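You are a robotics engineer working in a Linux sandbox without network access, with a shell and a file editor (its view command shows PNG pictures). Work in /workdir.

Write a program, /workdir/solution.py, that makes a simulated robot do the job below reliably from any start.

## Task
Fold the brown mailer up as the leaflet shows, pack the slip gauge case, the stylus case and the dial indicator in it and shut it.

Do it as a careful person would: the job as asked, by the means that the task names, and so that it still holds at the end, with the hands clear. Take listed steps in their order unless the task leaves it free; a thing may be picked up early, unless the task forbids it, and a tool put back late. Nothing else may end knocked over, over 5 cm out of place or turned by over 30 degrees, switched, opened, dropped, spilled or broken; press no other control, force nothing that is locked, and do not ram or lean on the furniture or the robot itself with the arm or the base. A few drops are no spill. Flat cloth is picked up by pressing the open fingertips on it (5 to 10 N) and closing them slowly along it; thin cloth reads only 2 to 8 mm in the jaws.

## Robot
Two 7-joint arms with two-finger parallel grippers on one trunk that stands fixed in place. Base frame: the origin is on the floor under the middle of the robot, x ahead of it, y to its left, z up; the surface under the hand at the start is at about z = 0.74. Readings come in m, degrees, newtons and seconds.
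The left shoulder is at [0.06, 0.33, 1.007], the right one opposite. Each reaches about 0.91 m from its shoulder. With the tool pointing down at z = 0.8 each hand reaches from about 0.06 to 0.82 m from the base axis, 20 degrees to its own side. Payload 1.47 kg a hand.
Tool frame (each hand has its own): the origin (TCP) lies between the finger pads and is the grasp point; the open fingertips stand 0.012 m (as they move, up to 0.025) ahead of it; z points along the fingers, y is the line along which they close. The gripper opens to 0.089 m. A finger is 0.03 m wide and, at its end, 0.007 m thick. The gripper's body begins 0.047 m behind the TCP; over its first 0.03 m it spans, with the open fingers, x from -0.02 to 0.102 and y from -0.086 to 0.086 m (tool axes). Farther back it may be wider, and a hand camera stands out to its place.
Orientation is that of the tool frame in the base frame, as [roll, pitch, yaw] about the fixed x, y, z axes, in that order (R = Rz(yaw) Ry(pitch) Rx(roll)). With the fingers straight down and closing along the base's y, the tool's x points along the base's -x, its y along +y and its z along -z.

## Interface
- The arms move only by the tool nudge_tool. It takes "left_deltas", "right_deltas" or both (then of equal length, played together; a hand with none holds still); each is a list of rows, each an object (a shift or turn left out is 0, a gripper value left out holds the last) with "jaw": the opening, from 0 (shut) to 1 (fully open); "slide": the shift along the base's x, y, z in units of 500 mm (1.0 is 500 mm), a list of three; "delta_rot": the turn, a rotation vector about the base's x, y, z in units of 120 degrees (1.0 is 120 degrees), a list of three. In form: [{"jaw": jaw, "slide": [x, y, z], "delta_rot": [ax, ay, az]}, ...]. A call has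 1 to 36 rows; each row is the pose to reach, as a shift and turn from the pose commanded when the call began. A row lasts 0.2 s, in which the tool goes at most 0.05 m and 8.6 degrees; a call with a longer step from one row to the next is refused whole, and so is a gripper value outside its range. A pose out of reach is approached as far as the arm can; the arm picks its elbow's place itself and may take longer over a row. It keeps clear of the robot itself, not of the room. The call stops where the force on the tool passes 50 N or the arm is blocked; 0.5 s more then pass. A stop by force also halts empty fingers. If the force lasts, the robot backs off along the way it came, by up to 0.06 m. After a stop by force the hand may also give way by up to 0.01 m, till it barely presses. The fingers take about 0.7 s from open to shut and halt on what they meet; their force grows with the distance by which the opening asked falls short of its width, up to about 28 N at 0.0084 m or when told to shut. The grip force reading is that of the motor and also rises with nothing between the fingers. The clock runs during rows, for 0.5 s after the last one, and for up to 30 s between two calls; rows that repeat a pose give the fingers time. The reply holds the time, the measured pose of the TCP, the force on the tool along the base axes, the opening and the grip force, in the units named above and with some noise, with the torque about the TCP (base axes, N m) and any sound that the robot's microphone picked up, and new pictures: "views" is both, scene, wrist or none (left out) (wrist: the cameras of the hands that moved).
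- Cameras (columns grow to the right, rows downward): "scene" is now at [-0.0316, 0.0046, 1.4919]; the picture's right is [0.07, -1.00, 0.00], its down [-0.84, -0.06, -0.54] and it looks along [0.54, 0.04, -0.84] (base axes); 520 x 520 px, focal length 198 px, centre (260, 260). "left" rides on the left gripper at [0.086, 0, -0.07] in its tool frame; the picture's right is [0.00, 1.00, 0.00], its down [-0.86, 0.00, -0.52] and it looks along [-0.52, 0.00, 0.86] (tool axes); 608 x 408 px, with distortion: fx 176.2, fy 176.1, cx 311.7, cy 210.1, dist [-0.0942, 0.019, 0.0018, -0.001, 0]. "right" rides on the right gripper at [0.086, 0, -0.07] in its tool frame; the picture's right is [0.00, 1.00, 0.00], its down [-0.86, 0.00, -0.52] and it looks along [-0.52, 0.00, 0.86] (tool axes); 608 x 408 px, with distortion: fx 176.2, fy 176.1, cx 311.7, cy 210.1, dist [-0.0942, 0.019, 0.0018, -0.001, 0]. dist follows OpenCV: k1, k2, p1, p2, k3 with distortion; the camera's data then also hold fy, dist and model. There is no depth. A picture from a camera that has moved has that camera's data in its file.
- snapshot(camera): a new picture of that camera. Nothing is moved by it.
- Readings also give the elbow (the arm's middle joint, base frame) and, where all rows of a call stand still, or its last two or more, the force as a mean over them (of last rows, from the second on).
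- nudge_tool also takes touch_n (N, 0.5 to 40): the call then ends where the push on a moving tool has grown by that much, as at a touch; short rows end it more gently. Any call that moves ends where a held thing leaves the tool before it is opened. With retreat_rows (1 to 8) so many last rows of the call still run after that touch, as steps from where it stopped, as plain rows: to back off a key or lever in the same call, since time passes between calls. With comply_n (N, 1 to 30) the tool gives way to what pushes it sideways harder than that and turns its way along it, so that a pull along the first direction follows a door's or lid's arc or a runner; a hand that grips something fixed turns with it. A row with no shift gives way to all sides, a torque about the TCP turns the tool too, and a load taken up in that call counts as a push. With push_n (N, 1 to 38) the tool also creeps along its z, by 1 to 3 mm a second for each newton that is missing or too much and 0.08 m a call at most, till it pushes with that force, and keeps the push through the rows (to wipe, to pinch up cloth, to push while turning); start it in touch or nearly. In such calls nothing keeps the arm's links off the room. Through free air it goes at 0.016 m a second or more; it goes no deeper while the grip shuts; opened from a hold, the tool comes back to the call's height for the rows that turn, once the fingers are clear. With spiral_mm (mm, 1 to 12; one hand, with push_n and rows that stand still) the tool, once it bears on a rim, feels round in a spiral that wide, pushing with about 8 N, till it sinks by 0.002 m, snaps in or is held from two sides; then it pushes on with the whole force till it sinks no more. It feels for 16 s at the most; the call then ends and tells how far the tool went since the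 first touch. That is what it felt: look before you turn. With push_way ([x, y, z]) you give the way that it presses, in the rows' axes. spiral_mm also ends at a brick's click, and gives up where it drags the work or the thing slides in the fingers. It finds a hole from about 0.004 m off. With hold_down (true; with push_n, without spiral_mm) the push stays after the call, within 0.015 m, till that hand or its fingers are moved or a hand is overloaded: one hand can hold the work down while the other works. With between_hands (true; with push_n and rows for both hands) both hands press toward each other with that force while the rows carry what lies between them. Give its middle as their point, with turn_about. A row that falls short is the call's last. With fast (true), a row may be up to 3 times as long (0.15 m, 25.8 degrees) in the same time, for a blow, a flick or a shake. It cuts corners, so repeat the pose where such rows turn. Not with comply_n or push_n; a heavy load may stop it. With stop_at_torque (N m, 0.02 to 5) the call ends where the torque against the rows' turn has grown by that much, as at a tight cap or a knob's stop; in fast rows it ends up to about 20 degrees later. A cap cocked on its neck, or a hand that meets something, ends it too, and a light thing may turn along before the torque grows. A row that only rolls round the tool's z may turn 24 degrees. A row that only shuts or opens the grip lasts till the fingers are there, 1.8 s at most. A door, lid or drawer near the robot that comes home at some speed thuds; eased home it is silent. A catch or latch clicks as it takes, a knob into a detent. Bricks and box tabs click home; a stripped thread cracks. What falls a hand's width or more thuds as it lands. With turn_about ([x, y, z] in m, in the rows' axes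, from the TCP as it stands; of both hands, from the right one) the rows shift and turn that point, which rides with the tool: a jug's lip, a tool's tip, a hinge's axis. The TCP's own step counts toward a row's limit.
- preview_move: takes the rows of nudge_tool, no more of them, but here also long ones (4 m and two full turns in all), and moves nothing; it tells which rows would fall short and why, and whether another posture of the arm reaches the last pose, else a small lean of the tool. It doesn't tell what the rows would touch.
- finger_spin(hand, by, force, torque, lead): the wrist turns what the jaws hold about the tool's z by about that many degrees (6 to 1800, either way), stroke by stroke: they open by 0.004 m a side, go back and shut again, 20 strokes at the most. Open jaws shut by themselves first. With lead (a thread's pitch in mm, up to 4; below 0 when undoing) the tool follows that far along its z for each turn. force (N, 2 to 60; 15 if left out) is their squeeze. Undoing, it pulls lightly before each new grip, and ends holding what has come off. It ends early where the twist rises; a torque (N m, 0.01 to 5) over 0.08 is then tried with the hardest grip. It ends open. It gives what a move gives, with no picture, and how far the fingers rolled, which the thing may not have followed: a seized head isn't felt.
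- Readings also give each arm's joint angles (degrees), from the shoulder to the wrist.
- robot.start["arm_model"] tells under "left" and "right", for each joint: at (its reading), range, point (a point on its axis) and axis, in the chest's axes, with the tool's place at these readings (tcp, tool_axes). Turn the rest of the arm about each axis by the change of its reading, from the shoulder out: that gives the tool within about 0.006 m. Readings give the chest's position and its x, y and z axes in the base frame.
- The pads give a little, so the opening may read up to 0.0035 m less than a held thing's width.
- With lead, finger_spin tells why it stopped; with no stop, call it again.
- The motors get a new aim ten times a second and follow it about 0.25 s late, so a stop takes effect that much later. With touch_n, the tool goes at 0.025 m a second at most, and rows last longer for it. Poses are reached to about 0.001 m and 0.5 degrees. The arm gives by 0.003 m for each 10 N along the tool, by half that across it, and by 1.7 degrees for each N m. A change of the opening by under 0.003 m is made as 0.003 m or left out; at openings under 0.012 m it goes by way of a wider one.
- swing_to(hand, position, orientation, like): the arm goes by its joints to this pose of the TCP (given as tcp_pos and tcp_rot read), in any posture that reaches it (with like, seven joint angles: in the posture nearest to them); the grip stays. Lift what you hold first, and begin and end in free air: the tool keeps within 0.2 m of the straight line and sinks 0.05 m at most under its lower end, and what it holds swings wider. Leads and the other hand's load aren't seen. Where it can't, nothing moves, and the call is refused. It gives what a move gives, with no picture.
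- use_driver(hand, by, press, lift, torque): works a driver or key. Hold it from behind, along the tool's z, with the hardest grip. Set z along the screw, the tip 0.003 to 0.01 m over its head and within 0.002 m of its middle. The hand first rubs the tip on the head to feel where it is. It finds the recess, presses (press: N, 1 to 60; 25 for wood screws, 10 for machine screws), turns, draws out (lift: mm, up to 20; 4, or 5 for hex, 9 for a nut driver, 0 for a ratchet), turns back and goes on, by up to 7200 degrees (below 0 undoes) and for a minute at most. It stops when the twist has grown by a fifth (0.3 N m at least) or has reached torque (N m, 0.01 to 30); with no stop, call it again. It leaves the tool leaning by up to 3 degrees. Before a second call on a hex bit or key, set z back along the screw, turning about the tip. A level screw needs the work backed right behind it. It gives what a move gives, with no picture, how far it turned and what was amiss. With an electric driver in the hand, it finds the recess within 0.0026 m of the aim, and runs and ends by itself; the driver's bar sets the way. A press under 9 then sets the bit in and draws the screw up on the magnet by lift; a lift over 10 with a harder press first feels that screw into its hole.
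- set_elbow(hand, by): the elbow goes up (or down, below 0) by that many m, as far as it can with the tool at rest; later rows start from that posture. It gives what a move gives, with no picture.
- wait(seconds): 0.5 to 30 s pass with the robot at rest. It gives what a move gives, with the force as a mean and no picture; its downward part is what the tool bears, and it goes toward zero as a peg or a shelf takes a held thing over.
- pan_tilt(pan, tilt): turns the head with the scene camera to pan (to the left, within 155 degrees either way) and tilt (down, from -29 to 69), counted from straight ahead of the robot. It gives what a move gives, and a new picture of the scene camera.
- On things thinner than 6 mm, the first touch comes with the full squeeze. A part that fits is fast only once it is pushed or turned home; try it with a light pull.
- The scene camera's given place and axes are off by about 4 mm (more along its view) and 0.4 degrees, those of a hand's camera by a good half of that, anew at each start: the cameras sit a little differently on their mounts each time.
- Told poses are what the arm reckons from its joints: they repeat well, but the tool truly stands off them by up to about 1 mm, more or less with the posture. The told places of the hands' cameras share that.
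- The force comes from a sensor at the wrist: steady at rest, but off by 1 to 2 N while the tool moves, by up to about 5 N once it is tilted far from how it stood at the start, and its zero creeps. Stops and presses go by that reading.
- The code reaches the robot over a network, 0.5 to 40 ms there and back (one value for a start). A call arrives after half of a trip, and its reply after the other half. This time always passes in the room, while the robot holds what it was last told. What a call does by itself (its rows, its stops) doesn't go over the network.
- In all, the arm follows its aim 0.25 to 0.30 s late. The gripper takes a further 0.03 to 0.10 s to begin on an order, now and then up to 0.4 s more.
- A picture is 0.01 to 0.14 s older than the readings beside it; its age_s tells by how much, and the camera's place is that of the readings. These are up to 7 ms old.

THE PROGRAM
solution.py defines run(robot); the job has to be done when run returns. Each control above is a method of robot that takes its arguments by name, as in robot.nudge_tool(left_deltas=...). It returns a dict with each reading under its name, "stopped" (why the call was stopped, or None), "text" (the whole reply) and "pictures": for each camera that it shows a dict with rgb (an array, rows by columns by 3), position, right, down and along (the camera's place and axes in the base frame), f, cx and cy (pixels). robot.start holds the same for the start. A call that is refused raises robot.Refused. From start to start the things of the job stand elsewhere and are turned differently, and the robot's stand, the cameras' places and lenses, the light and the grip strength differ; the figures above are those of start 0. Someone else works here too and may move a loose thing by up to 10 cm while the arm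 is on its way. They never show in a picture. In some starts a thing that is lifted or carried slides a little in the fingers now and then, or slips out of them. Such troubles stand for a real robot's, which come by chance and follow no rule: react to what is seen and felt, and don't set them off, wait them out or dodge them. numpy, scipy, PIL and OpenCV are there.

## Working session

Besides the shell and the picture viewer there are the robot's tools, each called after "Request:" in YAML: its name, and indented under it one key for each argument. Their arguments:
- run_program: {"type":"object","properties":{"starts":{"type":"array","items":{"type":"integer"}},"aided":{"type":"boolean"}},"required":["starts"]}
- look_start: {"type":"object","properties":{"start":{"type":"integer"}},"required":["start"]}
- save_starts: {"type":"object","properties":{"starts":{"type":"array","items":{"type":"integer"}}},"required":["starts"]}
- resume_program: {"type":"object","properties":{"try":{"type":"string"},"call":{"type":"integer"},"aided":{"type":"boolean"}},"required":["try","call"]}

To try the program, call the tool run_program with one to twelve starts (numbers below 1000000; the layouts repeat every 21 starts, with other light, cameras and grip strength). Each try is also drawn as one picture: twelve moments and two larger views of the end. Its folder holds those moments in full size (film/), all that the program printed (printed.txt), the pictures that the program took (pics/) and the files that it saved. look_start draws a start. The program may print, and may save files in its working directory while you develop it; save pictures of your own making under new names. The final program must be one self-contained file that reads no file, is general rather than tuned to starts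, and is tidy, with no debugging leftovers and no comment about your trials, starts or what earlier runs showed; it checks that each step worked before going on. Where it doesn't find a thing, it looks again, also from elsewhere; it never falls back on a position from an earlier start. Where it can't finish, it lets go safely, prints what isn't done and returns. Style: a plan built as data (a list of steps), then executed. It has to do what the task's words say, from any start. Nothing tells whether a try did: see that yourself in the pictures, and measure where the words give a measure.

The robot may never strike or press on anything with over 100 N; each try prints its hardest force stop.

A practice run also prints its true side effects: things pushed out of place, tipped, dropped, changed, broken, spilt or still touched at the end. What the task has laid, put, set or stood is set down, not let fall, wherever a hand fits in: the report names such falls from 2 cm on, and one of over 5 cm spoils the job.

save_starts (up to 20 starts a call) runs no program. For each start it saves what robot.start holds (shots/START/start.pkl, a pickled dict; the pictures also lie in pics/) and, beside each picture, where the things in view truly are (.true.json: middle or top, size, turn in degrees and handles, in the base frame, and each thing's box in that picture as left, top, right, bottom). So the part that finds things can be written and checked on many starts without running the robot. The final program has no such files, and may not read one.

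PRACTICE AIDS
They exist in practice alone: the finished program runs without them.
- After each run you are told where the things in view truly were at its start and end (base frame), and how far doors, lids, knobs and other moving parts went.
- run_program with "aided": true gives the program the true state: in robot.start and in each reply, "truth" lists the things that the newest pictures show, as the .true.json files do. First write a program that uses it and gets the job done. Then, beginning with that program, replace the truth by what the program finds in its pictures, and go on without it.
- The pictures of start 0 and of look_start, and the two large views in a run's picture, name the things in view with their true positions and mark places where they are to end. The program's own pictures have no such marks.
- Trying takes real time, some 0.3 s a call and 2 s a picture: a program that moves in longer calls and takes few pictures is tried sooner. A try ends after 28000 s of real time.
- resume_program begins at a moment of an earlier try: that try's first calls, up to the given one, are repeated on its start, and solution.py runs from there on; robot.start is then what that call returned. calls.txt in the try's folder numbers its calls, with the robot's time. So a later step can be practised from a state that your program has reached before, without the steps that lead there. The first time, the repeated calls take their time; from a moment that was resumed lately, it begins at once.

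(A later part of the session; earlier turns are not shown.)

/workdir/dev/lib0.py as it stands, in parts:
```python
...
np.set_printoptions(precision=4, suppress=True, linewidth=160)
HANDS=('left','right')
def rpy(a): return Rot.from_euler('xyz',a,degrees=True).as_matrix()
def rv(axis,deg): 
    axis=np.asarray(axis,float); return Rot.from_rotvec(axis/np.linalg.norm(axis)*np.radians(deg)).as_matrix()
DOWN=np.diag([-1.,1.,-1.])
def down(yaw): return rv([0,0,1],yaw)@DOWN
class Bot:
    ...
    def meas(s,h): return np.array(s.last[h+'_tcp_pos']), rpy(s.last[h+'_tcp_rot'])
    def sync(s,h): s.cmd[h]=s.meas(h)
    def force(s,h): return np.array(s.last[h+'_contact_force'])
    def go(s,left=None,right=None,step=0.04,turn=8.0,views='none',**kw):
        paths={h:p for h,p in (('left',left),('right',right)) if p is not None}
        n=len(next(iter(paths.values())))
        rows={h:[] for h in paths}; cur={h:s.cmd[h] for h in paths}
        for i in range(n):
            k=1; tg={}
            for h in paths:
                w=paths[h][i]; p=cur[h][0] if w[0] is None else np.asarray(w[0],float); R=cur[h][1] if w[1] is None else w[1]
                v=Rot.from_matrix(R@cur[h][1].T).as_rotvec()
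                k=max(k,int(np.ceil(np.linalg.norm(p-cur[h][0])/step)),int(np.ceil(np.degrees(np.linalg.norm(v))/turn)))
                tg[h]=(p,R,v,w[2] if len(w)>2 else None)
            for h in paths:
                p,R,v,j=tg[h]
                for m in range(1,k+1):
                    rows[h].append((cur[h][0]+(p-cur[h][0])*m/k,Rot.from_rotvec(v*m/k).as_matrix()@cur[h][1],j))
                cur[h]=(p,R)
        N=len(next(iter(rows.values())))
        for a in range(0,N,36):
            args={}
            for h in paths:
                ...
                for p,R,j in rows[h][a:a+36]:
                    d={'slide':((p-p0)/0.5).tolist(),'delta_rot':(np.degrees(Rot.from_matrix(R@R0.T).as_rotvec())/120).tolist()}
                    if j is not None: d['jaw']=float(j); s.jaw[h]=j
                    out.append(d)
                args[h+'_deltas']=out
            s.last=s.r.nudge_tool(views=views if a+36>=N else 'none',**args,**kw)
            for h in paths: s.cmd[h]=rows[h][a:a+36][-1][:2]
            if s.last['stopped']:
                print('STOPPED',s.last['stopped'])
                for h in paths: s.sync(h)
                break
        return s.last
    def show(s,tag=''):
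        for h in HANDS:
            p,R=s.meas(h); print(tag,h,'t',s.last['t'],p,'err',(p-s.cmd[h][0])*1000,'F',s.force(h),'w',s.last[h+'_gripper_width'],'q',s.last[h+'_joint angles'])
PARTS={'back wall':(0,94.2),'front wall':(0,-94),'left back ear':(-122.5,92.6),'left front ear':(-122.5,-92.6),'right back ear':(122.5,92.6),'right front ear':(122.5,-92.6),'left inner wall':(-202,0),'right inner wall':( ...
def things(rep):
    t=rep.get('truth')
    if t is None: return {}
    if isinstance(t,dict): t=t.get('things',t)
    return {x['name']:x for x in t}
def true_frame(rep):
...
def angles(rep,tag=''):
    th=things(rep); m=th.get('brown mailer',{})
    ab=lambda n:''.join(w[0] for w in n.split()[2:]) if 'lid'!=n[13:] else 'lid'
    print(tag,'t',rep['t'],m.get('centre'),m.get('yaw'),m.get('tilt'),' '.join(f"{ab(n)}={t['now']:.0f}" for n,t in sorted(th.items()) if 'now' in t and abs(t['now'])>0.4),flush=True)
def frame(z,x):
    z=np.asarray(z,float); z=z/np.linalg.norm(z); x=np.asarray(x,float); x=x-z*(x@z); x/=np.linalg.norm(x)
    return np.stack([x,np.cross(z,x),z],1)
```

```bash
cd /workdir; d=$(ls -d runs/* | tail -1); echo $d; grep -v '^left_\|^right_\|^chest\|^head' $d/printed.txt | cut -c1-260
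```

```text
runs/003_start17
[{'name': 'brown mailer', 'centre': [0.558, -0.029, 0.741], 'size': [0.196, 0.123, 0.003], 'yaw': -78.0, 'tilt': 0, 'foot_top_z': [0.74, 0.743]}, {'name': 'slip gauge case', 'centre': [0.476, -0.322, 0.749], 'size': [0.085, 0.044, 0.018], 'yaw': 85.0, 'tilt': 
[ 0.5581 -0.0285  0.74  ] -77.95208712579054
 left t 3.3 [0.4209 0.0352 0.8916] err [10.1749 44.0664 66.6   ] F [0.  0.1 0.6] w 0.0 q [53.4, 4.7, -14.3, 124.6, 1.2, 50.9, -133.2]
 right t 3.3 [ 0.5224 -0.1414  0.9125] err [-62.0067 -37.406   89.2881] F [ 0.2 -0.2  0.1] w 0.0 q [135.8, -108.1, -59.3, 115.9, -89.8, 110.8, -175.4]
 left t 4.8 [0.4208 0.0351 0.8663] err [10.0749 43.9664 91.3   ] F [ 0.   0.  -0.2] w 0.0 q [53.1, 7.2, -14.0, 126.3, 2.0, 46.8, -133.8]
 right t 4.8 [ 0.5217 -0.1392  0.908 ] err [-62.7067 -35.206  129.7881] F [ 0.1 -0.1  0.1] w 0.0 q [134.9, -106.9, -61.0, 116.2, -89.1, 108.9, -175.4]
t: 9.4
left joints allow a turn about the tool's z of: [40.0, -310.0]
 left t 10.9 [0.4105 0.0336 0.8515] err [ 9.5546 44.5537 91.5   ] F [0.2 0.1 0.1] w 0.0 q [53.4, 7.6, -13.2, 128.6, 2.1, 44.1, -132.9]
 right t 10.9 [ 0.5217 -0.1393  0.9081] err [-62.7067 -35.306  129.8881] F [ 0.1 -0.1  0.1] w 0.0 q [134.8, -106.9, -61.0, 116.2, -89.1, 108.9, -175.4]
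tip ahead 0.11150000000000004
t: 15.6
 left t 15.6 [0.4105 0.0336 0.8515] err [ 9.5546 44.5537 91.5   ] F [0.  0.  0.2] w 0.0 q [53.4, 7.6, -13.2, 128.6, 2.1, 44.1, -133.0]
 right t 15.6 [ 0.5207 -0.1413  0.8867] err [-63.7067 -37.306  128.4881] F [ 0.  -0.1  0.3] w 0.0 q [131.4, -105.8, -65.8, 118.1, -89.0, 104.4, -175.6]
 left t 17.1 [0.4105 0.0336 0.8515] err [ 9.5546 44.5537 91.5   ] F [-0.1  0.2  0.2] w 0.0 q [53.4, 7.6, -13.2, 128.6, 2.1, 44.1, -133.0]
 right t 17.1 [ 0.5208 -0.1413  0.8869] err [-63.6067 -37.306  128.6881] F [ 0.1 -0.1  0.2] w 0.0 q [131.4, -105.8, -65.7, 118.1, -89.0, 104.4, -175.6]
 left t 18.3 [0.4106 0.0338 0.944 ] err [ 9.6546 44.7537 91.8   ] F [ 0.   0.1 -0.3] w 0.0 q [52.7, -0.6, -12.4, 121.6, -0.5, 59.0, -131.1]
 right t 18.3 [ 0.5208 -0.1413  0.8869] err [-63.6067 -37.306  128.6881] F [ 0.1 -0.1  0.2] w 0.0 q [131.4, -105.8, -65.7, 118.1, -89.0, 104.4, -175.6]
 left t 22.1 [0.4258 0.0369 0.944 ] err [10.185  44.7228 91.8   ] F [0.2 0.1 0. ] w 0.0 q [51.7, 1.2, -13.0, 119.4, 0.0, 59.4, -132.9]
 right t 22.1 [ 0.5208 -0.1413  0.8869] err [-63.6067 -37.306  128.6881] F [ 0.  -0.2  0.2] w 0.0 q [131.4, -105.8, -65.7, 118.1, -89.0, 104.4, -175.6]
 t 22.1 [0.558, -0.029, 0.741] -78.0 0 
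edge at -100.70433635084727
 left t 24.1 [0.4455 0.041  0.9476] err [10.5751 44.7014 91.9831] F [-0.1  0.  -0.1] w 0.0 q [50.5, 3.5, -13.8, 116.2, 0.7, 60.4, -135.3]
 right t 24.1 [ 0.5208 -0.1413  0.8869] err [-63.6067 -37.306  128.6881] F [ 0.  -0.2  0.3] w 0.0 q [131.4, -105.8, -65.8, 118.1, -89.0, 104.3, -175.6]
5 t 24.1 [0.558, -0.029, 0.741] -78.0 0 
 left t 25.1 [0.4453 0.0409 0.9514] err [ 9.9385 44.5082 92.3922] F [-0.1 -0.1 -0.3] w 0.0 q [50.4, 3.3, -13.7, 115.9, 0.6, 60.9, -135.2]
 right t 25.1 [ 0.5208 -0.1413  0.8869] err [-63.6067 -37.306  128.6881] F [ 0.1 -0.1  0.2] w 0.0 q [131.4, -105.8, -65.7, 118.1, -89.0, 104.3, -175.6]
10 t 25.1 [0.558, -0.029, 0.741] -78.0 0 
 left t 26.2 [0.4474 0.0413 0.9568] err [10.3088 44.5391 91.1913] F [-0.2  0.1 -0.4] w 0.0 q [50.3, 3.3, -13.7, 114.9, 0.6, 61.9, -135.4]
 right t 26.2 [ 0.5208 -0.1413  0.8869] err [-63.6067 -37.306  128.6881] F [ 0.1 -0.2  0.3] w 0.0 q [131.4, -105.8, -65.7, 118.1, -89.0, 104.3, -175.6]
20 t 26.2 [0.558, -0.029, 0.741] -78.0 0 
 left t 27.5 [0.4495 0.0421 0.964 ] err [ 9.5843 44.7362 92.1978] F [ 0.  -0.1  0. ] w 0.0 q [50.1, 3.1, -13.8, 113.9, 0.5, 63.0, -135.6]
 right t 27.5 [ 0.5208 -0.1413  0.8869] err [-63.6067 -37.306  128.6881] F [ 0.  -0.2  0.2] w 0.0 q [131.4, -105.8, -65.8, 118.1, -89.0, 104.3, -175.6]
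30 t 27.5 [0.558, -0.029, 0.741] -78.0 0 
 left t 28.9 [0.4566 0.0429 0.9711] err [10.5912 44.2358 91.1783] F [ 0.   0.2 -0.3] w 0.0 q [49.6, 3.8, -14.0, 111.9, 0.7, 64.4, -136.3]
 right t 28.9 [ 0.5208 -0.1412  0.8869] err [-63.6067 -37.206  128.6881] F [ 0.  -0.2  0.2] w 0.0 q [131.4, -105.8, -65.8, 118.1, -88.9, 104.3, -175.6]
45 t 28.9 [0.558, -0.029, 0.741] -78.0 0 
 left t 30.2 [0.46   0.044  0.9892] err [ 9.8697 44.4561 91.7   ] F [ 0.1 -0.1 -0.2] w 0.0 q [49.2, 3.5, -13.9, 109.2, 0.6, 67.4, -136.6]
 right t 30.2 [ 0.5208 -0.1413  0.8869] err [-63.6067 -37.306  128.6881] F [ 0.  -0.3  0.2] w 0.0 q [131.4, -105.8, -65.8, 118.1, -88.9, 104.3, -175.6]
60 t 30.2 [0.558, -0.029, 0.741] -78.0 0 
rel t 32.0 [0.558, -0.029, 0.741] -78.0 0 
 left t 35.6 [0.48   0.048  0.9781] err [10.1075 44.2383 91.6   ] F [-0.1  0.   0. ] w 0.0 q [47.0, 6.6, -13.6, 107.3, 1.4, 66.2, -138.8]
 right t 35.6 [ 0.5208 -0.1413  0.8869] err [-63.6067 -37.306  128.6881] F [ 0.  -0.2  0.2] w 0.0 q [131.4, -105.8, -65.8, 118.1, -88.9, 104.3, -175.6]
90 t 35.6 [0.558, -0.029, 0.741] -78.0 0 
rel t 37.8 [0.558, -0.029, 0.741] -78.0 0 
 left t 41.9 [0.4976 0.0515 0.9732] err [ 9.9099 43.9397 91.7   ] F [-0.1  0.   0.1] w 0.0 q [49.5, 9.5, -18.2, 104.8, 3.0, 66.2, -141.3]
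 right t 41.9 [ 0.5208 -0.1413  0.887 ] err [-63.6067 -37.306  128.7881] F [ 0.1 -0.3  0.3] w 0.0 q [131.4, -105.7, -65.8, 118.1, -88.9, 104.3, -175.6]
110 t 41.9 [0.558, -0.029, 0.741] -78.0 0 
rel t 44.3 [0.558, -0.029, 0.741] -78.0 0 
Traceback (most recent call last):
  File "solution.py", line 106, in run
    r=robot.wait(seconds=10); r=robot.snapshot(camera='scene'); angles(r,'later')
                                                                ~~~~~~^^^^^^^^^^^
  File "solution.py", line 72, in angles
    print(tag,'t',rep['t'],m.get('centre'),m.get('yaw'),m.get('tilt'),' '.join(f"{ab(n)}={t['now']:.0f}" for n,t in sorted(th.items()) if 'now' in t and abs(t['now'])>0.4),flush=True)
                  ~~~^^^^^
KeyError: 't'
```

```bash
cd /workdir/dev; python3 - <<'EOF'
s=open('lib0.py').read()
s=s.replace("""                break
        return s.last""","""                break
            for h in paths:
                p,R=s.meas(h)
                if np.linalg.norm(p-s.cmd[h][0])>0.006 or Rot.from_matrix(R@s.cmd[h][1].T).magnitude()>0.06:
                    print('SHORT',h,(p-s.cmd[h][0])*1000,notes(s.last),s.last[h+'_joint angles']); s.sync(h)
        return s.last""")
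s=s.replace("""    def show(s,tag=''):
        for h in HANDS:
            p,R=s.meas(h); print(tag,h,'t',s.last['t'],p,'err',(p-s.cmd[h][0])*1000,'F',s.force(h),'w',s.last[h+'_gripper_width'],'q',s.last[h+'_joint angles'])""",
"""    def show(s,tag='',hands=HANDS):
        print(tag,' | '.join(f"{h[0]} {s.meas(h)[0]} e{np.round((s.meas(h)[0]-s.cmd[h][0])*1000,1)} F{s.force(h)}" for h in hands),notes(s.last),flush=True)""")
s=s.replace("print(tag,'t',rep['t'],","print(tag,'t',rep.get('t'),")
s+='''
def notes(rep):
    return [l for l in rep['text'].split('\\n') if not l.startswith(('left_','right_','chest','head','t:','left joints','right joints'))] or ''
'''
open('lib0.py','w').write(s)
EOF
cat > e2.py <<'EOF'
def run(robot):
    b=Bot(robot)
    o,yaw=true_frame(robot.start); print(o,yaw); M=rv([0,0,1],yaw)
    def W(p,R,ahead=0.0245):
        R=M@R; return o+M@np.array(p)/1000-R[:,2]*ahead,R
    Rr=frame([-0.4,0,-1],[0,-1,0]); Rl=frame([0.2,0,-1],[0,-1,0]); X=-70
    b.go(left=[(*W([X,-150,60],Rl),0)],right=[(*W([70,30,60],Rr),0)]); b.show()
    b.go(left=[W([X,-150,10],Rl)],right=[W([70,30,15],Rr)]); b.show()
    r=b.go(left=[W([X,-150,-5],Rl)],touch_n=2,step=0.001); b.show()
    r=robot.wait(seconds=1); b.last=r; b.show()
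    zt=b.meas('left')[0][2]; a=(zt-0.74)/-Rl[2,2]; print('tip ahead',a)
    r=b.go(right=[W([70,30,-5],Rr)],touch_n=8,step=0.001); b.show()
    r=robot.wait(seconds=1); b.last=r; b.show()
    b.go(left=[W([X,-150,0.7],Rl,a)]); b.show()
    r=b.go(left=[W([X,-135,0.7],Rl,a)],touch_n=3,step=0.001,views='both'); b.show(); angles(r)
    y0=(M.T@(b.meas('left')[0]-o))[1]*1000; print('edge at',y0+15)
    rad=-61.5-(y0+15)
    for ang in (5,10,20,30,45):
        t=np.radians(ang)
        r=b.go(left=[W([X,-61.5-rad*np.cos(t)-15+0.3,0.7+rad*np.sin(t)],Rl,a)],step=0.003,views='scene'); b.show(); angles(r,ang)
    for ang in (60,90,110,130):
        t=np.radians(ang); z=35
        y=-61.5-(z if ang<=90 else 50)/np.tan(t)-15-3
        if ang==60: z=46
        r=b.go(left=[W([X,y,z if ang<=90 else 30],Rl,a)],step=0.005,views='scene'); b.show(); angles(r,ang)
        r=b.go(left=[W([X,-150,z],Rl,a)],step=0.01,views='scene'); angles(r,'rel')
    r=robot.wait(seconds=10); r=robot.snapshot(camera='scene'); angles(r,'later'); print(r.keys())
    r=robot.preview_move(left_deltas=[{'slide':[0.2,-0.3,0]}]); print(r)
    r=robot.preview_move(left_deltas=[{'slide':[0.0,0.1,0]}]); print(r)
EOF
cat lib0.py e2.py > ../solution.py
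cat > /workdir/dev/last.sh <<'EOF'
#!/bin/bash
cd /workdir; d=$(ls -d runs/* | tail -1); echo $d; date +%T; head -${1:-200} $d/printed.txt | cut -c1-${2:-240}
EOF
chmod +x last.sh
```

```text
(no output)
```

Request:
run_program:
  starts: [17]
  aided: true

```text
start 17: the program ran to its end; ended at 59 s after 25 calls; force stops 0; side effects: gauge mailer is still touched; picture: runs/004_start17/film.png
truly, at the start (base frame, m): brown mailer middle [0.558, -0.029, 0.741], turned -78.0 degrees; slip gauge case middle [0.476, -0.322, 0.749], turned 85.0 degrees; brown mailer inside top [0.562, -0.028, 0.743], turned -78.0 degrees; stylus case middle [0.712, -0.361, 0.748], turned -52.0 degrees; dial indicator middle [0.614, 0.32, 0.748], turned 42.0 degrees; brown mailer left front ear middle [0.442, 0.072, 0.741], turned to -0.0 degrees (shut 90.0, open 0.0); brown mailer left inner wall middle [0.516, 0.169, 0.741], turned to 0.0 degrees (shut 90.0, open 0.0); brown mailer left wall top middle [0.523, 0.135, 0.741], turned to 0.0 degrees (shut 90.0, open 0.0); brown mailer left outer wall middle [0.531, 0.1, 0.741], turned to 0.0 degrees (shut 90.0, open 0.0); brown mailer right front ear middle [0.493, -0.168, 0.741], turned to -0.0 degrees (shut 90.0, open 0.0); brown mailer left back ear middle [0.623, 0.111, 0.741], turned to 0.0 degrees (shut 90.0, open 0.0); brown mailer front wall middle [0.466, -0.048, 0.741], turned to 0.0 degrees (shut 90.0, open 0.0); brown mailer right outer wall middle [0.586, -0.157, 0.741], turned to 0.0 degrees (shut 90.0, open 0.0); brown mailer right wall top middle [0.593, -0.192, 0.741], turned to 0.0 degrees (shut 90.0, open 0.0); brown mailer right inner wall middle [0.6, -0.226, 0.741], turned to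 0.0 degrees (shut 90.0, open 0.0); brown mailer back wall middle [0.65, -0.009, 0.741], turned to -0.0 degrees (shut 90.0, open 0.0)
truly, at the end (base frame, m): brown mailer middle [0.559, -0.028, 0.741], turned -78.0 degrees; slip gauge case middle [0.476, -0.322, 0.749], turned 85.0 degrees; brown mailer inside top [0.562, -0.027, 0.743], turned -78.0 degrees; stylus case middle [0.712, -0.361, 0.748], turned -52.0 degrees; dial indicator middle [0.614, 0.32, 0.748], turned 42.0 degrees; brown mailer right outer wall middle [0.586, -0.156, 0.741], turned to 0.0 degrees (shut 90.0, open 0.0); brown mailer right back ear middle [0.675, -0.128, 0.742], turned to 0.0 degrees (shut 90.0, open 0.0); brown mailer left front ear middle [0.442, 0.072, 0.742], turned to -0.0 degrees (shut 90.0, open 0.0); brown mailer right wall top middle [0.594, -0.191, 0.741], turned to -0.0 degrees (shut 90.0, open 0.0); brown mailer back wall middle [0.651, -0.008, 0.741], turned to 0.0 degrees (shut 90.0, open 0.0); brown mailer front wall middle [0.467, -0.048, 0.742], turned to 0.0 degrees (shut 90.0, open 0.0); brown mailer right inner wall middle [0.601, -0.226, 0.741], turned to 0.0 degrees (shut 90.0, open 0.0); brown mailer right front ear middle [0.494, -0.168, 0.742], turned to 0.0 degrees (shut 90.0, open 0.0); brown mailer right lid wing middle [0.765, -0.098, 0.741], turned to 0.0 degrees (shut 90.0, open 0.0); brown mailer left outer wall middle [0.531, 0.1, 0.742], turned to 0.0 degrees (shut 90.0, open 0.0); brown mailer lid middle [0.741, 0.011, 0.741], turned to -0.0 degrees (shut 90.0, open 0.0)
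truly, parts that move: brown mailer left front ear turns from 90 (shut) to 0 (open) degrees: -0 at the start, -0 to -0 on the way, -0 at the end; brown mailer left inner wall turns from 90 (shut) to 0 (open) degrees: 0 at the start, 0 to 0 on the way, -0 at the end; brown mailer left wall top turns from 90 (shut) to 0 (open) degrees: 0 at the start, 0 to 0 on the way, -0 at the end; brown mailer left outer wall turns from 90 (shut) to 0 (open) degrees: 0 at the start, 0 to 0 on the way, 0 at the end; brown mailer right front ear turns from 90 (shut) to 0 (open) degrees: -0 at the start, -0 to -0 on the way, 0 at the end; brown mailer left back ear turns from 90 (shut) to 0 (open) degrees: 0 at the start, 0 to 0 on the way, 0 at the end; brown mailer front wall turns from 90 (shut) to 0 (open) degrees: 0 at the start, 0 to 0 on the way, 0 at the end; brown mailer right outer wall turns from 90 (shut) to 0 (open) degrees: 0 at the start, 0 to 0 on the way, 0 at the end
], 'yaw': -52.0, 'tilt': 0, 'foot_top_z': [0.74, 0.757]}, {'name': 'dial indicator', 'centre': [0.614, 0.32, 0.748], 'size': [0.045, 0.073, 0.017], 'yaw': 42.0, 'tilt': 0, 'foot_top_z': [0.74, 0.757]}, {'name': 'brown mailer right outer wall', 'centre': [0.586, -0.156, 0.741], 'moves': 'turns', 'axis': [-0.98, -0.21, 0.0], 'pivot': [0.579, -0.124, 0.741], 'now': 0.0, 'shut_open': [90.0, 0.0]}, {'name': 'brown mailer right back ear', 'centre': [0.675, -0.128, 0.742], 'handles': [[0.676, -0.151, 0.742]], 'moves': 'turns', 'axis': [-0.98, -0.21, 0.0], 'pivot': [0.671, -0.101, 0.741], 'now': 0.0, 'shut_open': [90.0, 0.0]}, {'name': 'brown mailer left front ear', 'centre': [0.442, 0.072, 0.742], 'handles': [[0.441, 0.094, 0.742]], 'moves': 'turns', 'axis': [0.98, 0.21, 0.0], 'pivot': [0.446, 0.044, 0.742], 'now':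 -0.0, 'shut_open': [90.0, 0.0]}, {'name': 'brown mailer right wall top', 'centre': [0.594, -0.191, 0.741], 'moves': 'turns', 'axis': [-0.98, -0.21, 0.0], 'pivot': [0.593, -0.188, 0.741], 'now': -0.0, 'shut_open': [90.0, 0.0]}, {'name': 'brown mailer back wall', 'centre': [0.651, -0.008, 0.741], 'moves': 'turns', 'axis': [0.21, -0.98, 0.0], 'pivot': [0.619, -0.015, 0.741], 'now': 0.0, 'shut_open': [90.0, 0.0]}, {'name': 'brown mailer front wall', 'centre': [0.467, -0.048, 0.742], 'moves': 'turns', 'axis': [-0.21, 0.98, 0.0], 'pivot': [0.498, -0.041, 0.741], 'now': 0.0, 'shut_open': [90.0, 0.0]}, {'name': 'brown mailer right inner wall', 'centre': [0.601, -0.226, 0.741], 'handles': [[0.606, -0.25, 0.741]], 'moves': 'turns', 'axis': [-0.98, -0.21, 0.0], 'pivot': [0.594, -0.195, 0.741], 'now': 0.0, 'shut_open': [90.0, 0.0]}, {'name': 'brown mailer right front ear', 'centre': [0.494, -0.168, 0.742], 'handles': [[0.502, -0.188, 0.742]], 'moves': 'turns', 'axis': [-0.98, -0.21, 0.0], 'pivot': [0.486, -0.141, 0.742], 'now': 0.0, 'shut_open': [90.0, 0.0]}, {'name': 'brown mailer right lid wing', 'centre': [0.765, -0.098, 0.741], 'handles': [[0.782, -0.118, 0.741]], 'moves': 'turns', 'axis': [-0.98, -0.21, 0.0], 'pivot': [0.758, -0.074, 0.741], 'now': 0.0, 'shut_open': [90.0, 0.0]}, {'name': 'brown mailer left outer wall', 'centre': [0.531, 0.1, 0.742], 'moves': 'turns', 'axis': [0.98, 0.21, 0.0], 'pivot': [0.538, 0.068, 0.741], 'now': 0.0, 'shut_open': [90.0, 0.0]}, {'name': 'brown mailer lid', 'centre': [0.741, 0.011, 0.741], 'moves': 'turns', 'axis': [0.21, -0.98, 0.0], 'pivot': [0.682, -0.002, 0.741], 'now': -0.0, 'shut_open': [90.0, 0.0]}], 'pictures': {}}
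```

```bash
/workdir/dev/last.sh 24
```

```text
runs/004_start17
08:17:49
[ 0.5581 -0.0285  0.74  ] -77.95208712579054
 l [0.3961 0.0134 0.8236] e[ 0.3  0.1 -0.4] F[0.1 0.2 0. ] | r [ 0.6039 -0.1002  0.8223] e[-0.  -0.6 -0.4] F[ 0.2 -0.2  0.1] 
 l [0.396  0.0128 0.7741] e[ 0.2 -0.5  0.1] F[ 0.1 -0.1  0. ] | r [ 0.6044 -0.0991  0.7773] e[ 0.5  0.5 -0.4] F[ 0.1 -0.3  0. ] 
 l [0.3961 0.0132 0.7592] e[ 0.3 -0.1  0.2] F[ 0.2 -0.1  0.2] | r [ 0.6042 -0.0992  0.7773] e[ 0.3  0.4 -0.4] F[ 0.  -0.2  0.3] 
 l [0.3961 0.0131 0.7593] e[ 0.3 -0.2  0.3] F[0.2 0.  0.1] | r [ 0.6042 -0.0993  0.7773] e[ 0.3  0.3 -0.4] F[ 0.  -0.2  0.3] 
tip ahead 0.019682215322468135
STOPPED stopped in row 18 (right hand): the force on the tool changed by as much as was asked; the commanded pose now lies on the row's line, as far along as the tool got
 l [0.3961 0.0131 0.7594] e[ 0.3 -0.2  0.4] F[ 0.  -0.1  0.1] | r [ 0.6043 -0.0993  0.7671] e[0. 0. 0.] F[-0.3 -0.4  2. ] ["stopped in row 18 (right hand): the force on the tool changed by as much as was asked; the commanded pose now lies o
 l [0.396  0.0131 0.7594] e[ 0.2 -0.2  0.4] F[0.1 0.  0. ] | r [ 0.6043 -0.0993  0.7671] e[0. 0. 0.] F[0.  0.  2.1] 
 l [0.3957 0.0118 0.7604] e[-0.3 -0.6  0.4] F[-0.1  0.1  0.2] | r [ 0.6043 -0.0993  0.7671] e[0. 0. 0.] F[0.1 0.1 2.2] 
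STOPPED stopped in row 12 (left hand): the force on the tool changed by as much as was asked; the commanded pose now lies on the row's line, as far along as the tool got
 l [0.4038 0.0142 0.7599] e[0. 0. 0.] F[-0.7 -0.1  0.1] | r [ 0.6043 -0.0994  0.7672] e[ 0.  -0.1  0.1] F[0.4 0.1 1.1] ["stopped in row 12 (left hand): the force on the tool changed by as much as was asked; the commanded pose now lies on th
 t 18.0 [0.558, -0.028, 0.741] -78.0 0 
edge at -126.95791254884423
 l [0.4052 0.0141 0.7665] e[ 0.8 -0.1  0.8] F[-0.1  0.  -0.2] | r [ 0.6042 -0.0994  0.7672] e[-0.1 -0.1  0.1] F[ 0.  -0.3  0.8] 
5 t 18.9 [0.558, -0.028, 0.741] -78.0 0 
 l [0.4051 0.0141 0.7719] e[ 0.  -0.2  0.5] F[-0.1 -0.1  0.1] | r [ 0.6043 -0.0994  0.7672] e[ 0.  -0.1  0.1] F[-0.1 -0.3  0.7] 
10 t 19.9 [0.558, -0.028, 0.741] -78.0 0 
 l [0.408  0.0149 0.7827] e[ 0.  -0.   0.3] F[-0.1  0.1  0. ] | r [ 0.6043 -0.0994  0.7673] e[ 0.  -0.1  0.2] F[ 0.  -0.2  0.7] 
20 t 21.3 [0.558, -0.028, 0.741] -78.0 0 
 l [0.4129 0.0159 0.7932] e[ 0.2 -0.1  0.5] F[ 0.1  0.1 -0.1] | r [ 0.6043 -0.0994  0.7672] e[ 0.  -0.1  0.1] F[ 0.  -0.2  0.7] 
30 t 22.7 [0.558, -0.028, 0.741] -78.0 0 
 l [0.4233 0.0185 0.8076] e[0.4 0.4 1.3] F[ 0.  -0.1  0. ] | r [ 0.6043 -0.0994  0.7672] e[ 0.  -0.1  0.1] F[ 0.1 -0.3  0.7] 
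45 t 24.5 [0.558, -0.028, 0.741] -78.0 0 
```

```bash
cd /workdir/dev; python3 - <<'EOF'
s=open('lib0.py').read()
s=s.replace("HANDS=('left','right')","""HANDS=('left','right')
import time
_LOG=open('log.txt','w')
def print(*a,**k):
    _LOG.write(' '.join(str(x) for x in a)+'\\n'); _LOG.flush()""")
s=s.replace("print('STOPPED',s.last['stopped'])","print('STOPPED',s.last['stopped'][:70])")
s=s.replace("if np.linalg.norm(p-s.cmd[h][0])>0.006 or","if 'push_n' in kw or 'comply_n' in kw: s.sync(h)\n                elif np.linalg.norm(p-s.cmd[h][0])>0.006 or")
s=s.replace("'left joints','right joints'))]","'left joints','right joints','stopped in'))]")
open('lib0.py','w').write(s)
EOF
cat > last.sh <<'EOF'
#!/bin/bash
cd /workdir; d=$(ls -d runs/* | tail -1); echo $d; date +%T; f=$(find $d -name log.txt); head -${1:-200} $f | cut -c1-${2:-260}
EOF
cat > e2.py <<'EOF'
def run(robot):
    b=Bot(robot); T0=time.time()
    o,yaw=true_frame(robot.start); print(o,yaw); M=rv([0,0,1],yaw)
    def W(p,R,ahead=0.0235):
        R=M@R; return o+M@np.array(p)/1000-R[:,2]*ahead,R
    def st(tag):
        out=[]
        for h in HANDS:
            p,R=b.meas(h); out.append(f"{h[0]} {np.round(M.T@(p+R[:,2]*0.0235-o)*1000,1)} F{np.round(M.T@b.force(h),1)}")
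        angles(b.last,tag+' '+' '.join(out)+' '+str(notes(b.last))+f' [{time.time()-T0:.0f}]')
    Rr=frame([-0.4,0,-1],[0,-1,0]); Rl=frame([0,0,-1],[0,-1,0]); X=-70
    b.go(left=[(*W([X,-150,60],Rl),0)],right=[(*W([70,30,60],Rr),0)]); st('a')
    b.go(left=[W([X,-150,8],Rl)],right=[W([70,30,9],Rr)],views='wrist'); st('b')
    b.go(left=[W([X,-150,-5],Rl)],touch_n=3,step=0.001); st('table')
    zt=b.meas('left')[0][2]; a=(zt-0.74)/-Rl[2,2]; print('tip ahead',a)
    b.go(right=[(None,None)]*5,push_n=15,hold_down=True,push_way=[0,0,-1]); st('hold')
    b.go(left=[W([X,-145,0.7],Rl,a)]); st('c')
    b.go(left=[W([X,-135,0.7],Rl,a)],touch_n=3,step=0.001); st('edge')
    way=(M@np.array([0,1.,0])).tolist()
    b.go(left=[(None,None)]*4,push_n=4,push_way=way); st('push')
    for k in range(5):
        b.go(left=[(b.cmd['left'][0]+[0,0,0.007],None)],step=0.002,push_n=4,push_way=way); st('up')
    b.go(left=[(None,None)],views='both')
    for ang in (60,90,110,130):
        t=np.radians(ang); z=35
        y=-61.5-(z if ang<=90 else 50)/np.tan(t)-15-3
        if ang==60: z=42
        b.go(left=[W([X,y,z if ang<=90 else 30],Rl,a)],step=0.008); st(str(ang))
        b.go(left=[W([X,-150,z],Rl,a)],step=0.02); st('rel')
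    b.last=robot.wait(seconds=10); st('later')
    b.go(left=[(None,None)],views='both'); st('pic')
    r=robot.preview_move(left_deltas=[{'slide':[0.2,-0.3,0]}]); print(r['text'],[k for k in r])
EOF
cat lib0.py e2.py > ../solution.py
```

```text
(no output)
```

Request:
run_program:
  starts: [10]
  aided: true

```text
start 10: the program ran to its end; ended at 48 s after 24 calls; force stops 0; side effects: gauge mailer is still touched; picture: runs/005_start10/film.png
truly, at the start (base frame, m): brown mailer middle [0.538, 0.05, 0.741], turned -105.0 degrees; slip gauge case middle [0.395, -0.307, 0.749], turned 161.0 degrees; brown mailer inside top [0.542, 0.049, 0.743], turned -105.0 degrees; stylus case middle [0.561, -0.338, 0.748], turned 43.0 degrees; dial indicator middle [0.404, 0.35, 0.748], turned 21.0 degrees; brown mailer right inner wall middle [0.485, -0.145, 0.741], turned to 0.0 degrees (shut 90.0, open 0.0); brown mailer right wall top middle [0.494, -0.111, 0.741], turned to 0.0 degrees (shut 90.0, open 0.0); brown mailer front wall middle [0.447, 0.075, 0.741], turned to 0.0 degrees (shut 90.0, open 0.0); brown mailer left front ear middle [0.48, 0.193, 0.741], turned to -0.0 degrees (shut 90.0, open 0.0); brown mailer right outer wall middle [0.504, -0.076, 0.741], turned to 0.0 degrees (shut 90.0, open 0.0); brown mailer right front ear middle [0.416, -0.044, 0.741], turned to -0.0 degrees (shut 90.0, open 0.0); brown mailer left outer wall middle [0.572, 0.177, 0.741], turned to 0.0 degrees (shut 90.0, open 0.0); brown mailer left wall top middle [0.581, 0.211, 0.741], turned to 0.0 degrees (shut 90.0, open 0.0); brown mailer right back ear middle [0.595, -0.092, 0.741], turned to 0.0 degrees (shut 90.0, open 0.0); brown mailer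 left inner wall middle [0.59, 0.246, 0.741], turned to 0.0 degrees (shut 90.0, open 0.0); brown mailer back wall middle [0.629, 0.026, 0.741], turned to -0.0 degrees (shut 90.0, open 0.0)
truly, at the end (base frame, m): brown mailer middle [0.542, 0.051, 0.741], turned -106.0 degrees; slip gauge case middle [0.395, -0.307, 0.749], turned 161.0 degrees; brown mailer inside top [0.546, 0.05, 0.743], turned -106.0 degrees; stylus case middle [0.561, -0.338, 0.748], turned 43.0 degrees; dial indicator middle [0.404, 0.35, 0.748], turned 21.0 degrees; brown mailer right outer wall middle [0.506, -0.075, 0.741], turned to 0.0 degrees (shut 90.0, open 0.0); brown mailer right back ear middle [0.598, -0.092, 0.742], turned to 0.0 degrees (shut 90.0, open 0.0); brown mailer right wall top middle [0.497, -0.109, 0.742], turned to -0.0 degrees (shut 90.0, open 0.0); brown mailer left front ear middle [0.487, 0.195, 0.742], turned to 0.0 degrees (shut 90.0, open 0.0); brown mailer back wall middle [0.633, 0.025, 0.741], turned to 0.0 degrees (shut 90.0, open 0.0); brown mailer front wall middle [0.452, 0.077, 0.742], turned to 0.9 degrees (shut 90.0, open 0.0); brown mailer right inner wall middle [0.487, -0.143, 0.742], turned to -0.0 degrees (shut 90.0, open 0.0); brown mailer right front ear middle [0.42, -0.041, 0.742], turned to 0.0 degrees (shut 90.0, open 0.0); brown mailer lid middle [0.722, 0.0, 0.742], turned to -0.0 degrees (shut 90.0, open 0.0); brown mailer left outer wall middle [0.579, 0.177, 0.742], turned to -0.0 degrees (shut 90.0, open 0.0); brown mailer left wall top middle [0.588, 0.212, 0.742], turned to -0.0 degrees (shut 90.0, open 0.0)
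truly, parts that move: brown mailer right inner wall turns from 90 (shut) to 0 (open) degrees: 0 at the start, 0 to 0 on the way, -0 at the end; brown mailer right wall top turns from 90 (shut) to 0 (open) degrees: 0 at the start, 0 to 0 on the way, -0 at the end; brown mailer front wall turns from 90 (shut) to 0 (open) degrees: 0 at the start, 0 to 0.9 on the way, 0.9 at the end; brown mailer left front ear turns from 90 (shut) to 0 (open) degrees: -0 at the start, -0 to -0 on the way, 0 at the end; brown mailer right outer wall turns from 90 (shut) to 0 (open) degrees: 0 at the start, 0 to 0 on the way, 0 at the end; brown mailer right front ear turns from 90 (shut) to 0 (open) degrees: -0 at the start, -0 to -0 on the way, 0 at the end; brown mailer left outer wall turns from 90 (shut) to 0 (open) degrees: 0 at the start, 0 to 0 on the way, -0 at the end; brown mailer left wall top turns from 90 (shut) to 0 (open) degrees: 0 at the start, 0 to 0 on the way, -0 at the end
```

```bash
/workdir/dev/last.sh 60 400
```

```text
runs/005_start10
08:21:08
[0.5377 0.0504 0.74  ] -105.07726157032384
a l [ -70.2 -150.3   60. ] F[-0.   0.1  0.1] r [70.2 29.8 59.5] F[ 0.2 -0.  -0.2]  [2] t 2.4 [0.538, 0.05, 0.741] -105.0 0 
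b l [ -70.2 -150.3    7.5] F[0.1 0.  0. ] r [69.9 29.5  9.7] F[ 0.1  0.1 -0.2]  [5] t 3.5 [0.538, 0.05, 0.741] -105.0 0 
STOPPED stopped in row 9 (left hand): the force on the tool changed by as much
table l [ -70.  -149.9    1. ] F[0.  0.  0.3] r [69.9 29.6  9.8] F[0.1 0.  0. ]  [8] t 6.0 [0.538, 0.05, 0.741] -105.0 0 
tip ahead 0.024499999999999966
hold l [ -69.9 -150.2    1. ] F[0.1 0.1 0. ] r [68.4 30.9  3.6] F[ 4.5 -5.  16.6]  [12] t 7.5 [0.539, 0.051, 0.741] -105.0 0 
c l [ -69.8 -145.5    2.3] F[ 0.   0.  -0.1] r [68.3 31.1  3.7] F[ 3.3 -3.4 14.7]  [13] t 8.3 [0.539, 0.051, 0.741] -105.0 0 
STOPPED stopped in row 9 (left hand): the force on the tool changed by as much
edge l [ -70.  -139.1    1.9] F[ 0.1  0.1 -0.3] r [68.1 31.8  3.9] F[ 2.1 -2.1 13.8]  [18] t 10.8 [0.54, 0.051, 0.741] -105.0 0 
push l [ -69.8 -137.1    1.4] F[-1.5 -2.5  0.4] r [67.9 32.5  3.7] F[ 2.5 -2.3 15. ]  [21] t 12.2 [0.542, 0.051, 0.741] -106.0 0 
up l [ -68.6 -133.1    9.5] F[ 0.3  0.1 -0.1] r [67.7 32.8  3.8] F[ 2.1 -1.8 14.7]  [25] t 13.5 [0.542, 0.051, 0.741] -106.0 0 fw=1
up l [ -69.6 -127.4   15.7] F[ 0.2 -0.  -0.2] r [67.7 32.8  3.8] F[ 2.  -1.6 14.8]  [27] t 14.9 [0.542, 0.051, 0.741] -106.0 0 fw=1
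up l [ -70.  -120.4   22.6] F[ 0.   0.3 -0.2] r [67.7 32.8  3.8] F[ 1.9 -1.7 14.7]  [30] t 16.3 [0.542, 0.051, 0.741] -106.0 0 fw=1
up l [ -69.7 -113.    29.7] F[ 0.2  0.1 -0.2] r [67.7 32.8  3.8] F[ 1.9 -1.8 14.7]  [32] t 17.7 [0.542, 0.051, 0.741] -106.0 0 fw=1
up l [ -69.9 -106.5   37. ] F[-0.2  0.4 -0.3] r [67.7 32.8  3.8] F[ 2.  -1.8 14.9]  [35] t 19.1 [0.542, 0.051, 0.741] -106.0 0 fw=1
60 l [-69.5 -99.2  43.2] F[0.2 0.1 0. ] r [67.7 32.8  3.8] F[ 1.8 -1.6 14.6]  [40] t 20.9 [0.542, 0.051, 0.741] -106.0 0 fw=1
rel l [ -69.8 -150.5   42.8] F[ 0.2 -0.  -0.3] r [67.6 32.9  3.8] F[ 1.8 -1.3 14.3]  [41] t 22.1 [0.542, 0.051, 0.741] -106.0 0 fw=1
90 l [-69.6 -79.7  35.7] F[0.1 0.4 0. ] r [67.6 32.9  3.8] F[ 2.  -1.9 14.9]  [45] t 24.4 [0.542, 0.051, 0.741] -106.0 0 fw=1
rel l [ -69.9 -150.8   36.1] F[0.1 0.4 0.1] r [67.6 32.9  3.8] F[ 1.8 -1.2 14.4]  [47] t 25.8 [0.542, 0.051, 0.741] -106.0 0 fw=1
110 l [-69.9 -62.2  31. ] F[-0.1  0.2 -0.2] r [67.6 32.9  3.8] F[ 1.7 -1.4 14.6]  [52] t 28.8 [0.542, 0.051, 0.741] -106.0 0 fw=1
rel l [ -69.1 -150.5   35.8] F[ 0.1  0.1 -0.3] r [67.6 32.9  3.8] F[ 1.8 -1.2 14.2]  [55] t 30.4 [0.542, 0.051, 0.741] -106.0 0 fw=1
130 l [-69.9 -38.1  30.2] F[ 0.   0.  -0.2] r [67.7 32.9  3.8] F[ 1.8 -1.6 14.6]  [60] t 34.0 [0.542, 0.051, 0.741] -106.0 0 fw=1
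rel l [ -69.7 -149.5   35.8] F[-0.1 -0.1 -0.2] r [67.6 32.9  3.8] F[ 1.7 -1.4 14.6]  [64] t 36.6 [0.542, 0.051, 0.741] -106.0 0 fw=1
later l [ -69.7 -149.6   35.7] F[-0.1  0.1 -0.3] r [67.6 32.9  3.8] F[ 1.6 -1.1 14.2]  [78] t 47.1 [0.542, 0.051, 0.741] -106.0 0 fw=1
pic l [ -69.7 -149.6   35.7] F[-0.   0.1 -0.3] r [67.6 32.9  3.8] F[ 1.5 -1.  14.4]  [81] t 47.9 [0.542, 0.051, 0.741] -106.0 0 fw=1
every row is in reach ['stopped', 'text', 'every row is in reach', 'truth', 'pictures']
```

```bash
cd /workdir/dev; cat >> lib0.py <<'EOF'
def ahead(w): 
    return 0.0591+np.sqrt(0.055**2-(w/2-0.009)**2)+0.061-0.150
class Ex:
    def __init__(s,robot):
        s.b=Bot(robot); s.r=robot; s.T0=time.time(); s.o,s.yaw=true_frame(robot.start); s.M=rv([0,0,1],s.yaw); print(s.o,s.yaw)
    def refit(s):
        s.o,s.yaw=true_frame(s.b.last); s.M=rv([0,0,1],s.yaw)
    def W(s,p,R,w=0.0,off=(0,0,0),jaw=True):
        R=s.M@R; t=s.o+s.M@np.array(p)/1000-R@(np.array([0,0,ahead(w)])+np.array(off)/1000)
        return (t,R,min(1,w/0.0888)) if jaw else (t,R)
    def tip(s,h):
        p,R=s.b.meas(h); return s.M.T@(p+R[:,2]*ahead(s.b.last[h+'_gripper_width'])-s.o)*1000
    def st(s,tag):
        b=s.b; out=[f"{h[0]} {np.round(s.tip(h),1)} F{np.round(s.M.T@b.force(h),1)} w{b.last[h+'_gripper_width']*1000:.0f}" for h in HANDS]
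        angles(b.last,tag+' '+' '.join(out)+' '+str(notes(b.last))+f' [{time.time()-s.T0:.0f}]')
    def ang(s,name): return things(s.b.last).get('brown mailer '+name,{}).get('now',np.nan)
    def rel(s,h,d): return (s.b.cmd[h][0]+s.M@np.array(d)/1000,None)
EOF
cat > e2.py <<'EOF'
def run(robot):
    e=Ex(robot); b=e.b; W=e.W; st=e.st
    Rr=frame([0,0,-1],[0,1,0]); Rr=frame([0,-0.3,-1],[0,1,0]); X=0
    Rl=frame([0,0,-1],[0,-1,0])
    b.go(left=[W([-100,-160,200],Rl)],right=[W([150,45,200],frame([0,-0.3,-1],[-1,0,0]),0.0888)])
    b.go(left=[W([X,-160,60],Rl)],right=[W([0,45,60],Rr,0.0888)]); st('a')
    b.go(left=[W([X,-150,8],Rl)],right=[W([0,45,12],Rr,0.0888)],views='both'); st('b')
    b.go(right=[(None,None)]*8,push_n=20,hold_down=True,push_way=[0,0,-1]); st('hold')
    way=(e.M@np.array([0,1.,0])).tolist()
    for name,Rl,w,off,N in [('narrow4',frame([0,0,-1],[0,-1,0]),0,(-15,0,0),4),('narrow8',frame([0,0,-1],[0,-1,0]),0,(-15,0,0),8),
                     ('narrowtilt',frame([0,0.06,-1],[0,-1,0]),0,(-15,0,0),5),('back',frame([0,0.25,-1],[1,0,0]),0,(0,-7,0),5),
                     ('pad',frame([0,0.12,-1],[1,0,0]),0.06,(0,30,0),5)]:
        e.refit()
        z0={'narrowtilt':2.2,'back':3.9,'pad':1.3}.get(name,0.5)
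        b.go(left=[W([X,-135,20],Rl,w,off)]); b.go(left=[W([X,-129,z0],Rl,w,off)]); st(name)
        b.go(left=[(None,None)]*8,push_n=N,push_way=way); st('push')
        for k in range(6):
            b.go(left=[e.rel('left',[0,0,[1.5,2,3,6,8,10][k]])],step=0.001,push_n=N,push_way=way); st('up')
            if k>=2 and e.ang('front wall')<2.5: break
        if e.ang('front wall')>10: break
        b.go(left=[e.rel('left',[0,-5,10])])
    b.go(left=[(None,None)],views='both')
    if e.ang('front wall')>10:
      for ang in (60,90,110,130):
        t=np.radians(ang); z=35
        y=-61.5-(z if ang<=90 else 50)/np.tan(t)-3
        if ang==60: z=40
        b.go(left=[W([X,y,z if ang<=90 else 30],Rl,w,off)],step=0.008); st(str(ang))
        b.go(left=[W([X,-135,z],Rl,w,off)],step=0.02); st('rel')
      b.last=robot.wait(seconds=5); st('later')
EOF
cat lib0.py e2.py > ../solution.py
```

```text
(no output)
```

Request:
run_program:
  starts: [10]
  aided: true

```text
start 10: the program ran to its end; ended at 53 s after 40 calls; force stops 0; side effects: gauge mailer is still touched; picture: runs/006_start10/film.png
truly, at the start (base frame, m): brown mailer middle [0.538, 0.05, 0.741], turned -105.0 degrees; slip gauge case middle [0.395, -0.307, 0.749], turned 161.0 degrees; brown mailer inside top [0.542, 0.049, 0.743], turned -105.0 degrees; stylus case middle [0.561, -0.338, 0.748], turned 43.0 degrees; dial indicator middle [0.404, 0.35, 0.748], turned 21.0 degrees; brown mailer right inner wall middle [0.485, -0.145, 0.741], turned to 0.0 degrees (shut 90.0, open 0.0); brown mailer right wall top middle [0.494, -0.111, 0.741], turned to 0.0 degrees (shut 90.0, open 0.0); brown mailer front wall middle [0.447, 0.075, 0.741], turned to 0.0 degrees (shut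 90.0, open 0.0); brown mailer left front ear middle [0.48, 0.193, 0.741], turned to -0.0 degrees (shut 90.0, open 0.0); brown mailer right outer wall middle [0.504, -0.076, 0.741], turned to 0.0 degrees (shut 90.0, open 0.0); brown mailer right front ear middle [0.416, -0.044, 0.741], turned to -0.0 degrees (shut 90.0, open 0.0); brown mailer left outer wall middle [0.572, 0.177, 0.741], turned to 0.0 degrees (shut 90.0, open 0.0); brown mailer left wall top middle [0.581, 0.211, 0.741], turned to 0.0 degrees (shut 90.0, open 0.0); brown mailer right back ear middle [0.595, -0.092, 0.741], turned to 0.0 degrees (shut 90.0, open 0.0); brown mailer left inner wall middle [0.59, 0.246, 0.741], turned to 0.0 degrees (shut 90.0, open 0.0); brown mailer back wall middle [0.629, 0.026, 0.741], turned to -0.0 degrees (shut 90.0, open 0.0)
truly, at the end (base frame, m): brown mailer middle [0.542, 0.051, 0.742], turned -105.0 degrees; slip gauge case middle [0.395, -0.307, 0.749], turned 161.0 degrees; brown mailer inside top [0.546, 0.05, 0.743], turned -105.0 degrees; dial indicator middle [0.404, 0.35, 0.748], turned 21.0 degrees; brown mailer front wall middle [0.452, 0.075, 0.742], turned to -0.1 degrees (shut 90.0, open 0.0); brown mailer back wall middle [0.633, 0.027, 0.741], turned to 0.1 degrees (shut 90.0, open 0.0); brown mailer right front ear middle [0.421, -0.043, 0.742], turned to 0.0 degrees (shut 90.0, open 0.0); brown mailer left front ear middle [0.484, 0.193, 0.742], turned to 0.0 degrees (shut 90.0, open 0.0); brown mailer left back ear middle [0.663, 0.145, 0.742], turned to 0.0 degrees (shut 90.0, open 0.0); brown mailer right back ear middle [0.6, -0.091, 0.742], turned to 0.0 degrees (shut 90.0, open 0.0); brown mailer lid middle [0.722, 0.003, 0.742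], turned to 0.1 degrees (shut 90.0, open 0.0); brown mailer left outer wall middle [0.576, 0.178, 0.742], turned to 0.1 degrees (shut 90.0, open 0.0); brown mailer right outer wall middle [0.508, -0.076, 0.742], turned to 0.2 degrees (shut 90.0, open 0.0); brown mailer left wall top middle [0.585, 0.212, 0.742], turned to -0.0 degrees (shut 90.0, open 0.0); brown mailer right wall top middle [0.499, -0.11, 0.742], turned to -0.0 degrees (shut 90.0, open 0.0); brown mailer left lid wing middle [0.752, 0.11, 0.742], turned to 0.0 degrees (shut 90.0, open 0.0)
truly, parts that move: brown mailer right inner wall turns from 90 (shut) to 0 (open) degrees: 0 at the start, 0 to 0 on the way, 0 at the end; brown mailer right wall top turns from 90 (shut) to 0 (open) degrees: 0 at the start, 0 to 0 on the way, -0 at the end; brown mailer front wall turns from 90 (shut) to 0 (open) degrees: 0 at the start, -0.1 to 1.1 on the way, -0.1 at the end; brown mailer left front ear turns from 90 (shut) to 0 (open) degrees: -0 at the start, -0 to -0 on the way, 0 at the end; brown mailer right outer wall turns from 90 (shut) to 0 (open) degrees: 0 at the start, 0 to 0.2 on the way, 0.2 at the end; brown mailer right front ear turns from 90 (shut) to 0 (open) degrees: -0 at the start, -0 to -0 on the way, 0 at the end; brown mailer left outer wall turns from 90 (shut) to 0 (open) degrees: 0 at the start, 0 to 0.1 on the way, 0.1 at the end; brown mailer left wall top turns from 90 (shut) to 0 (open) degrees: 0 at the start, 0 to 0 on the way, -0 at the end
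```

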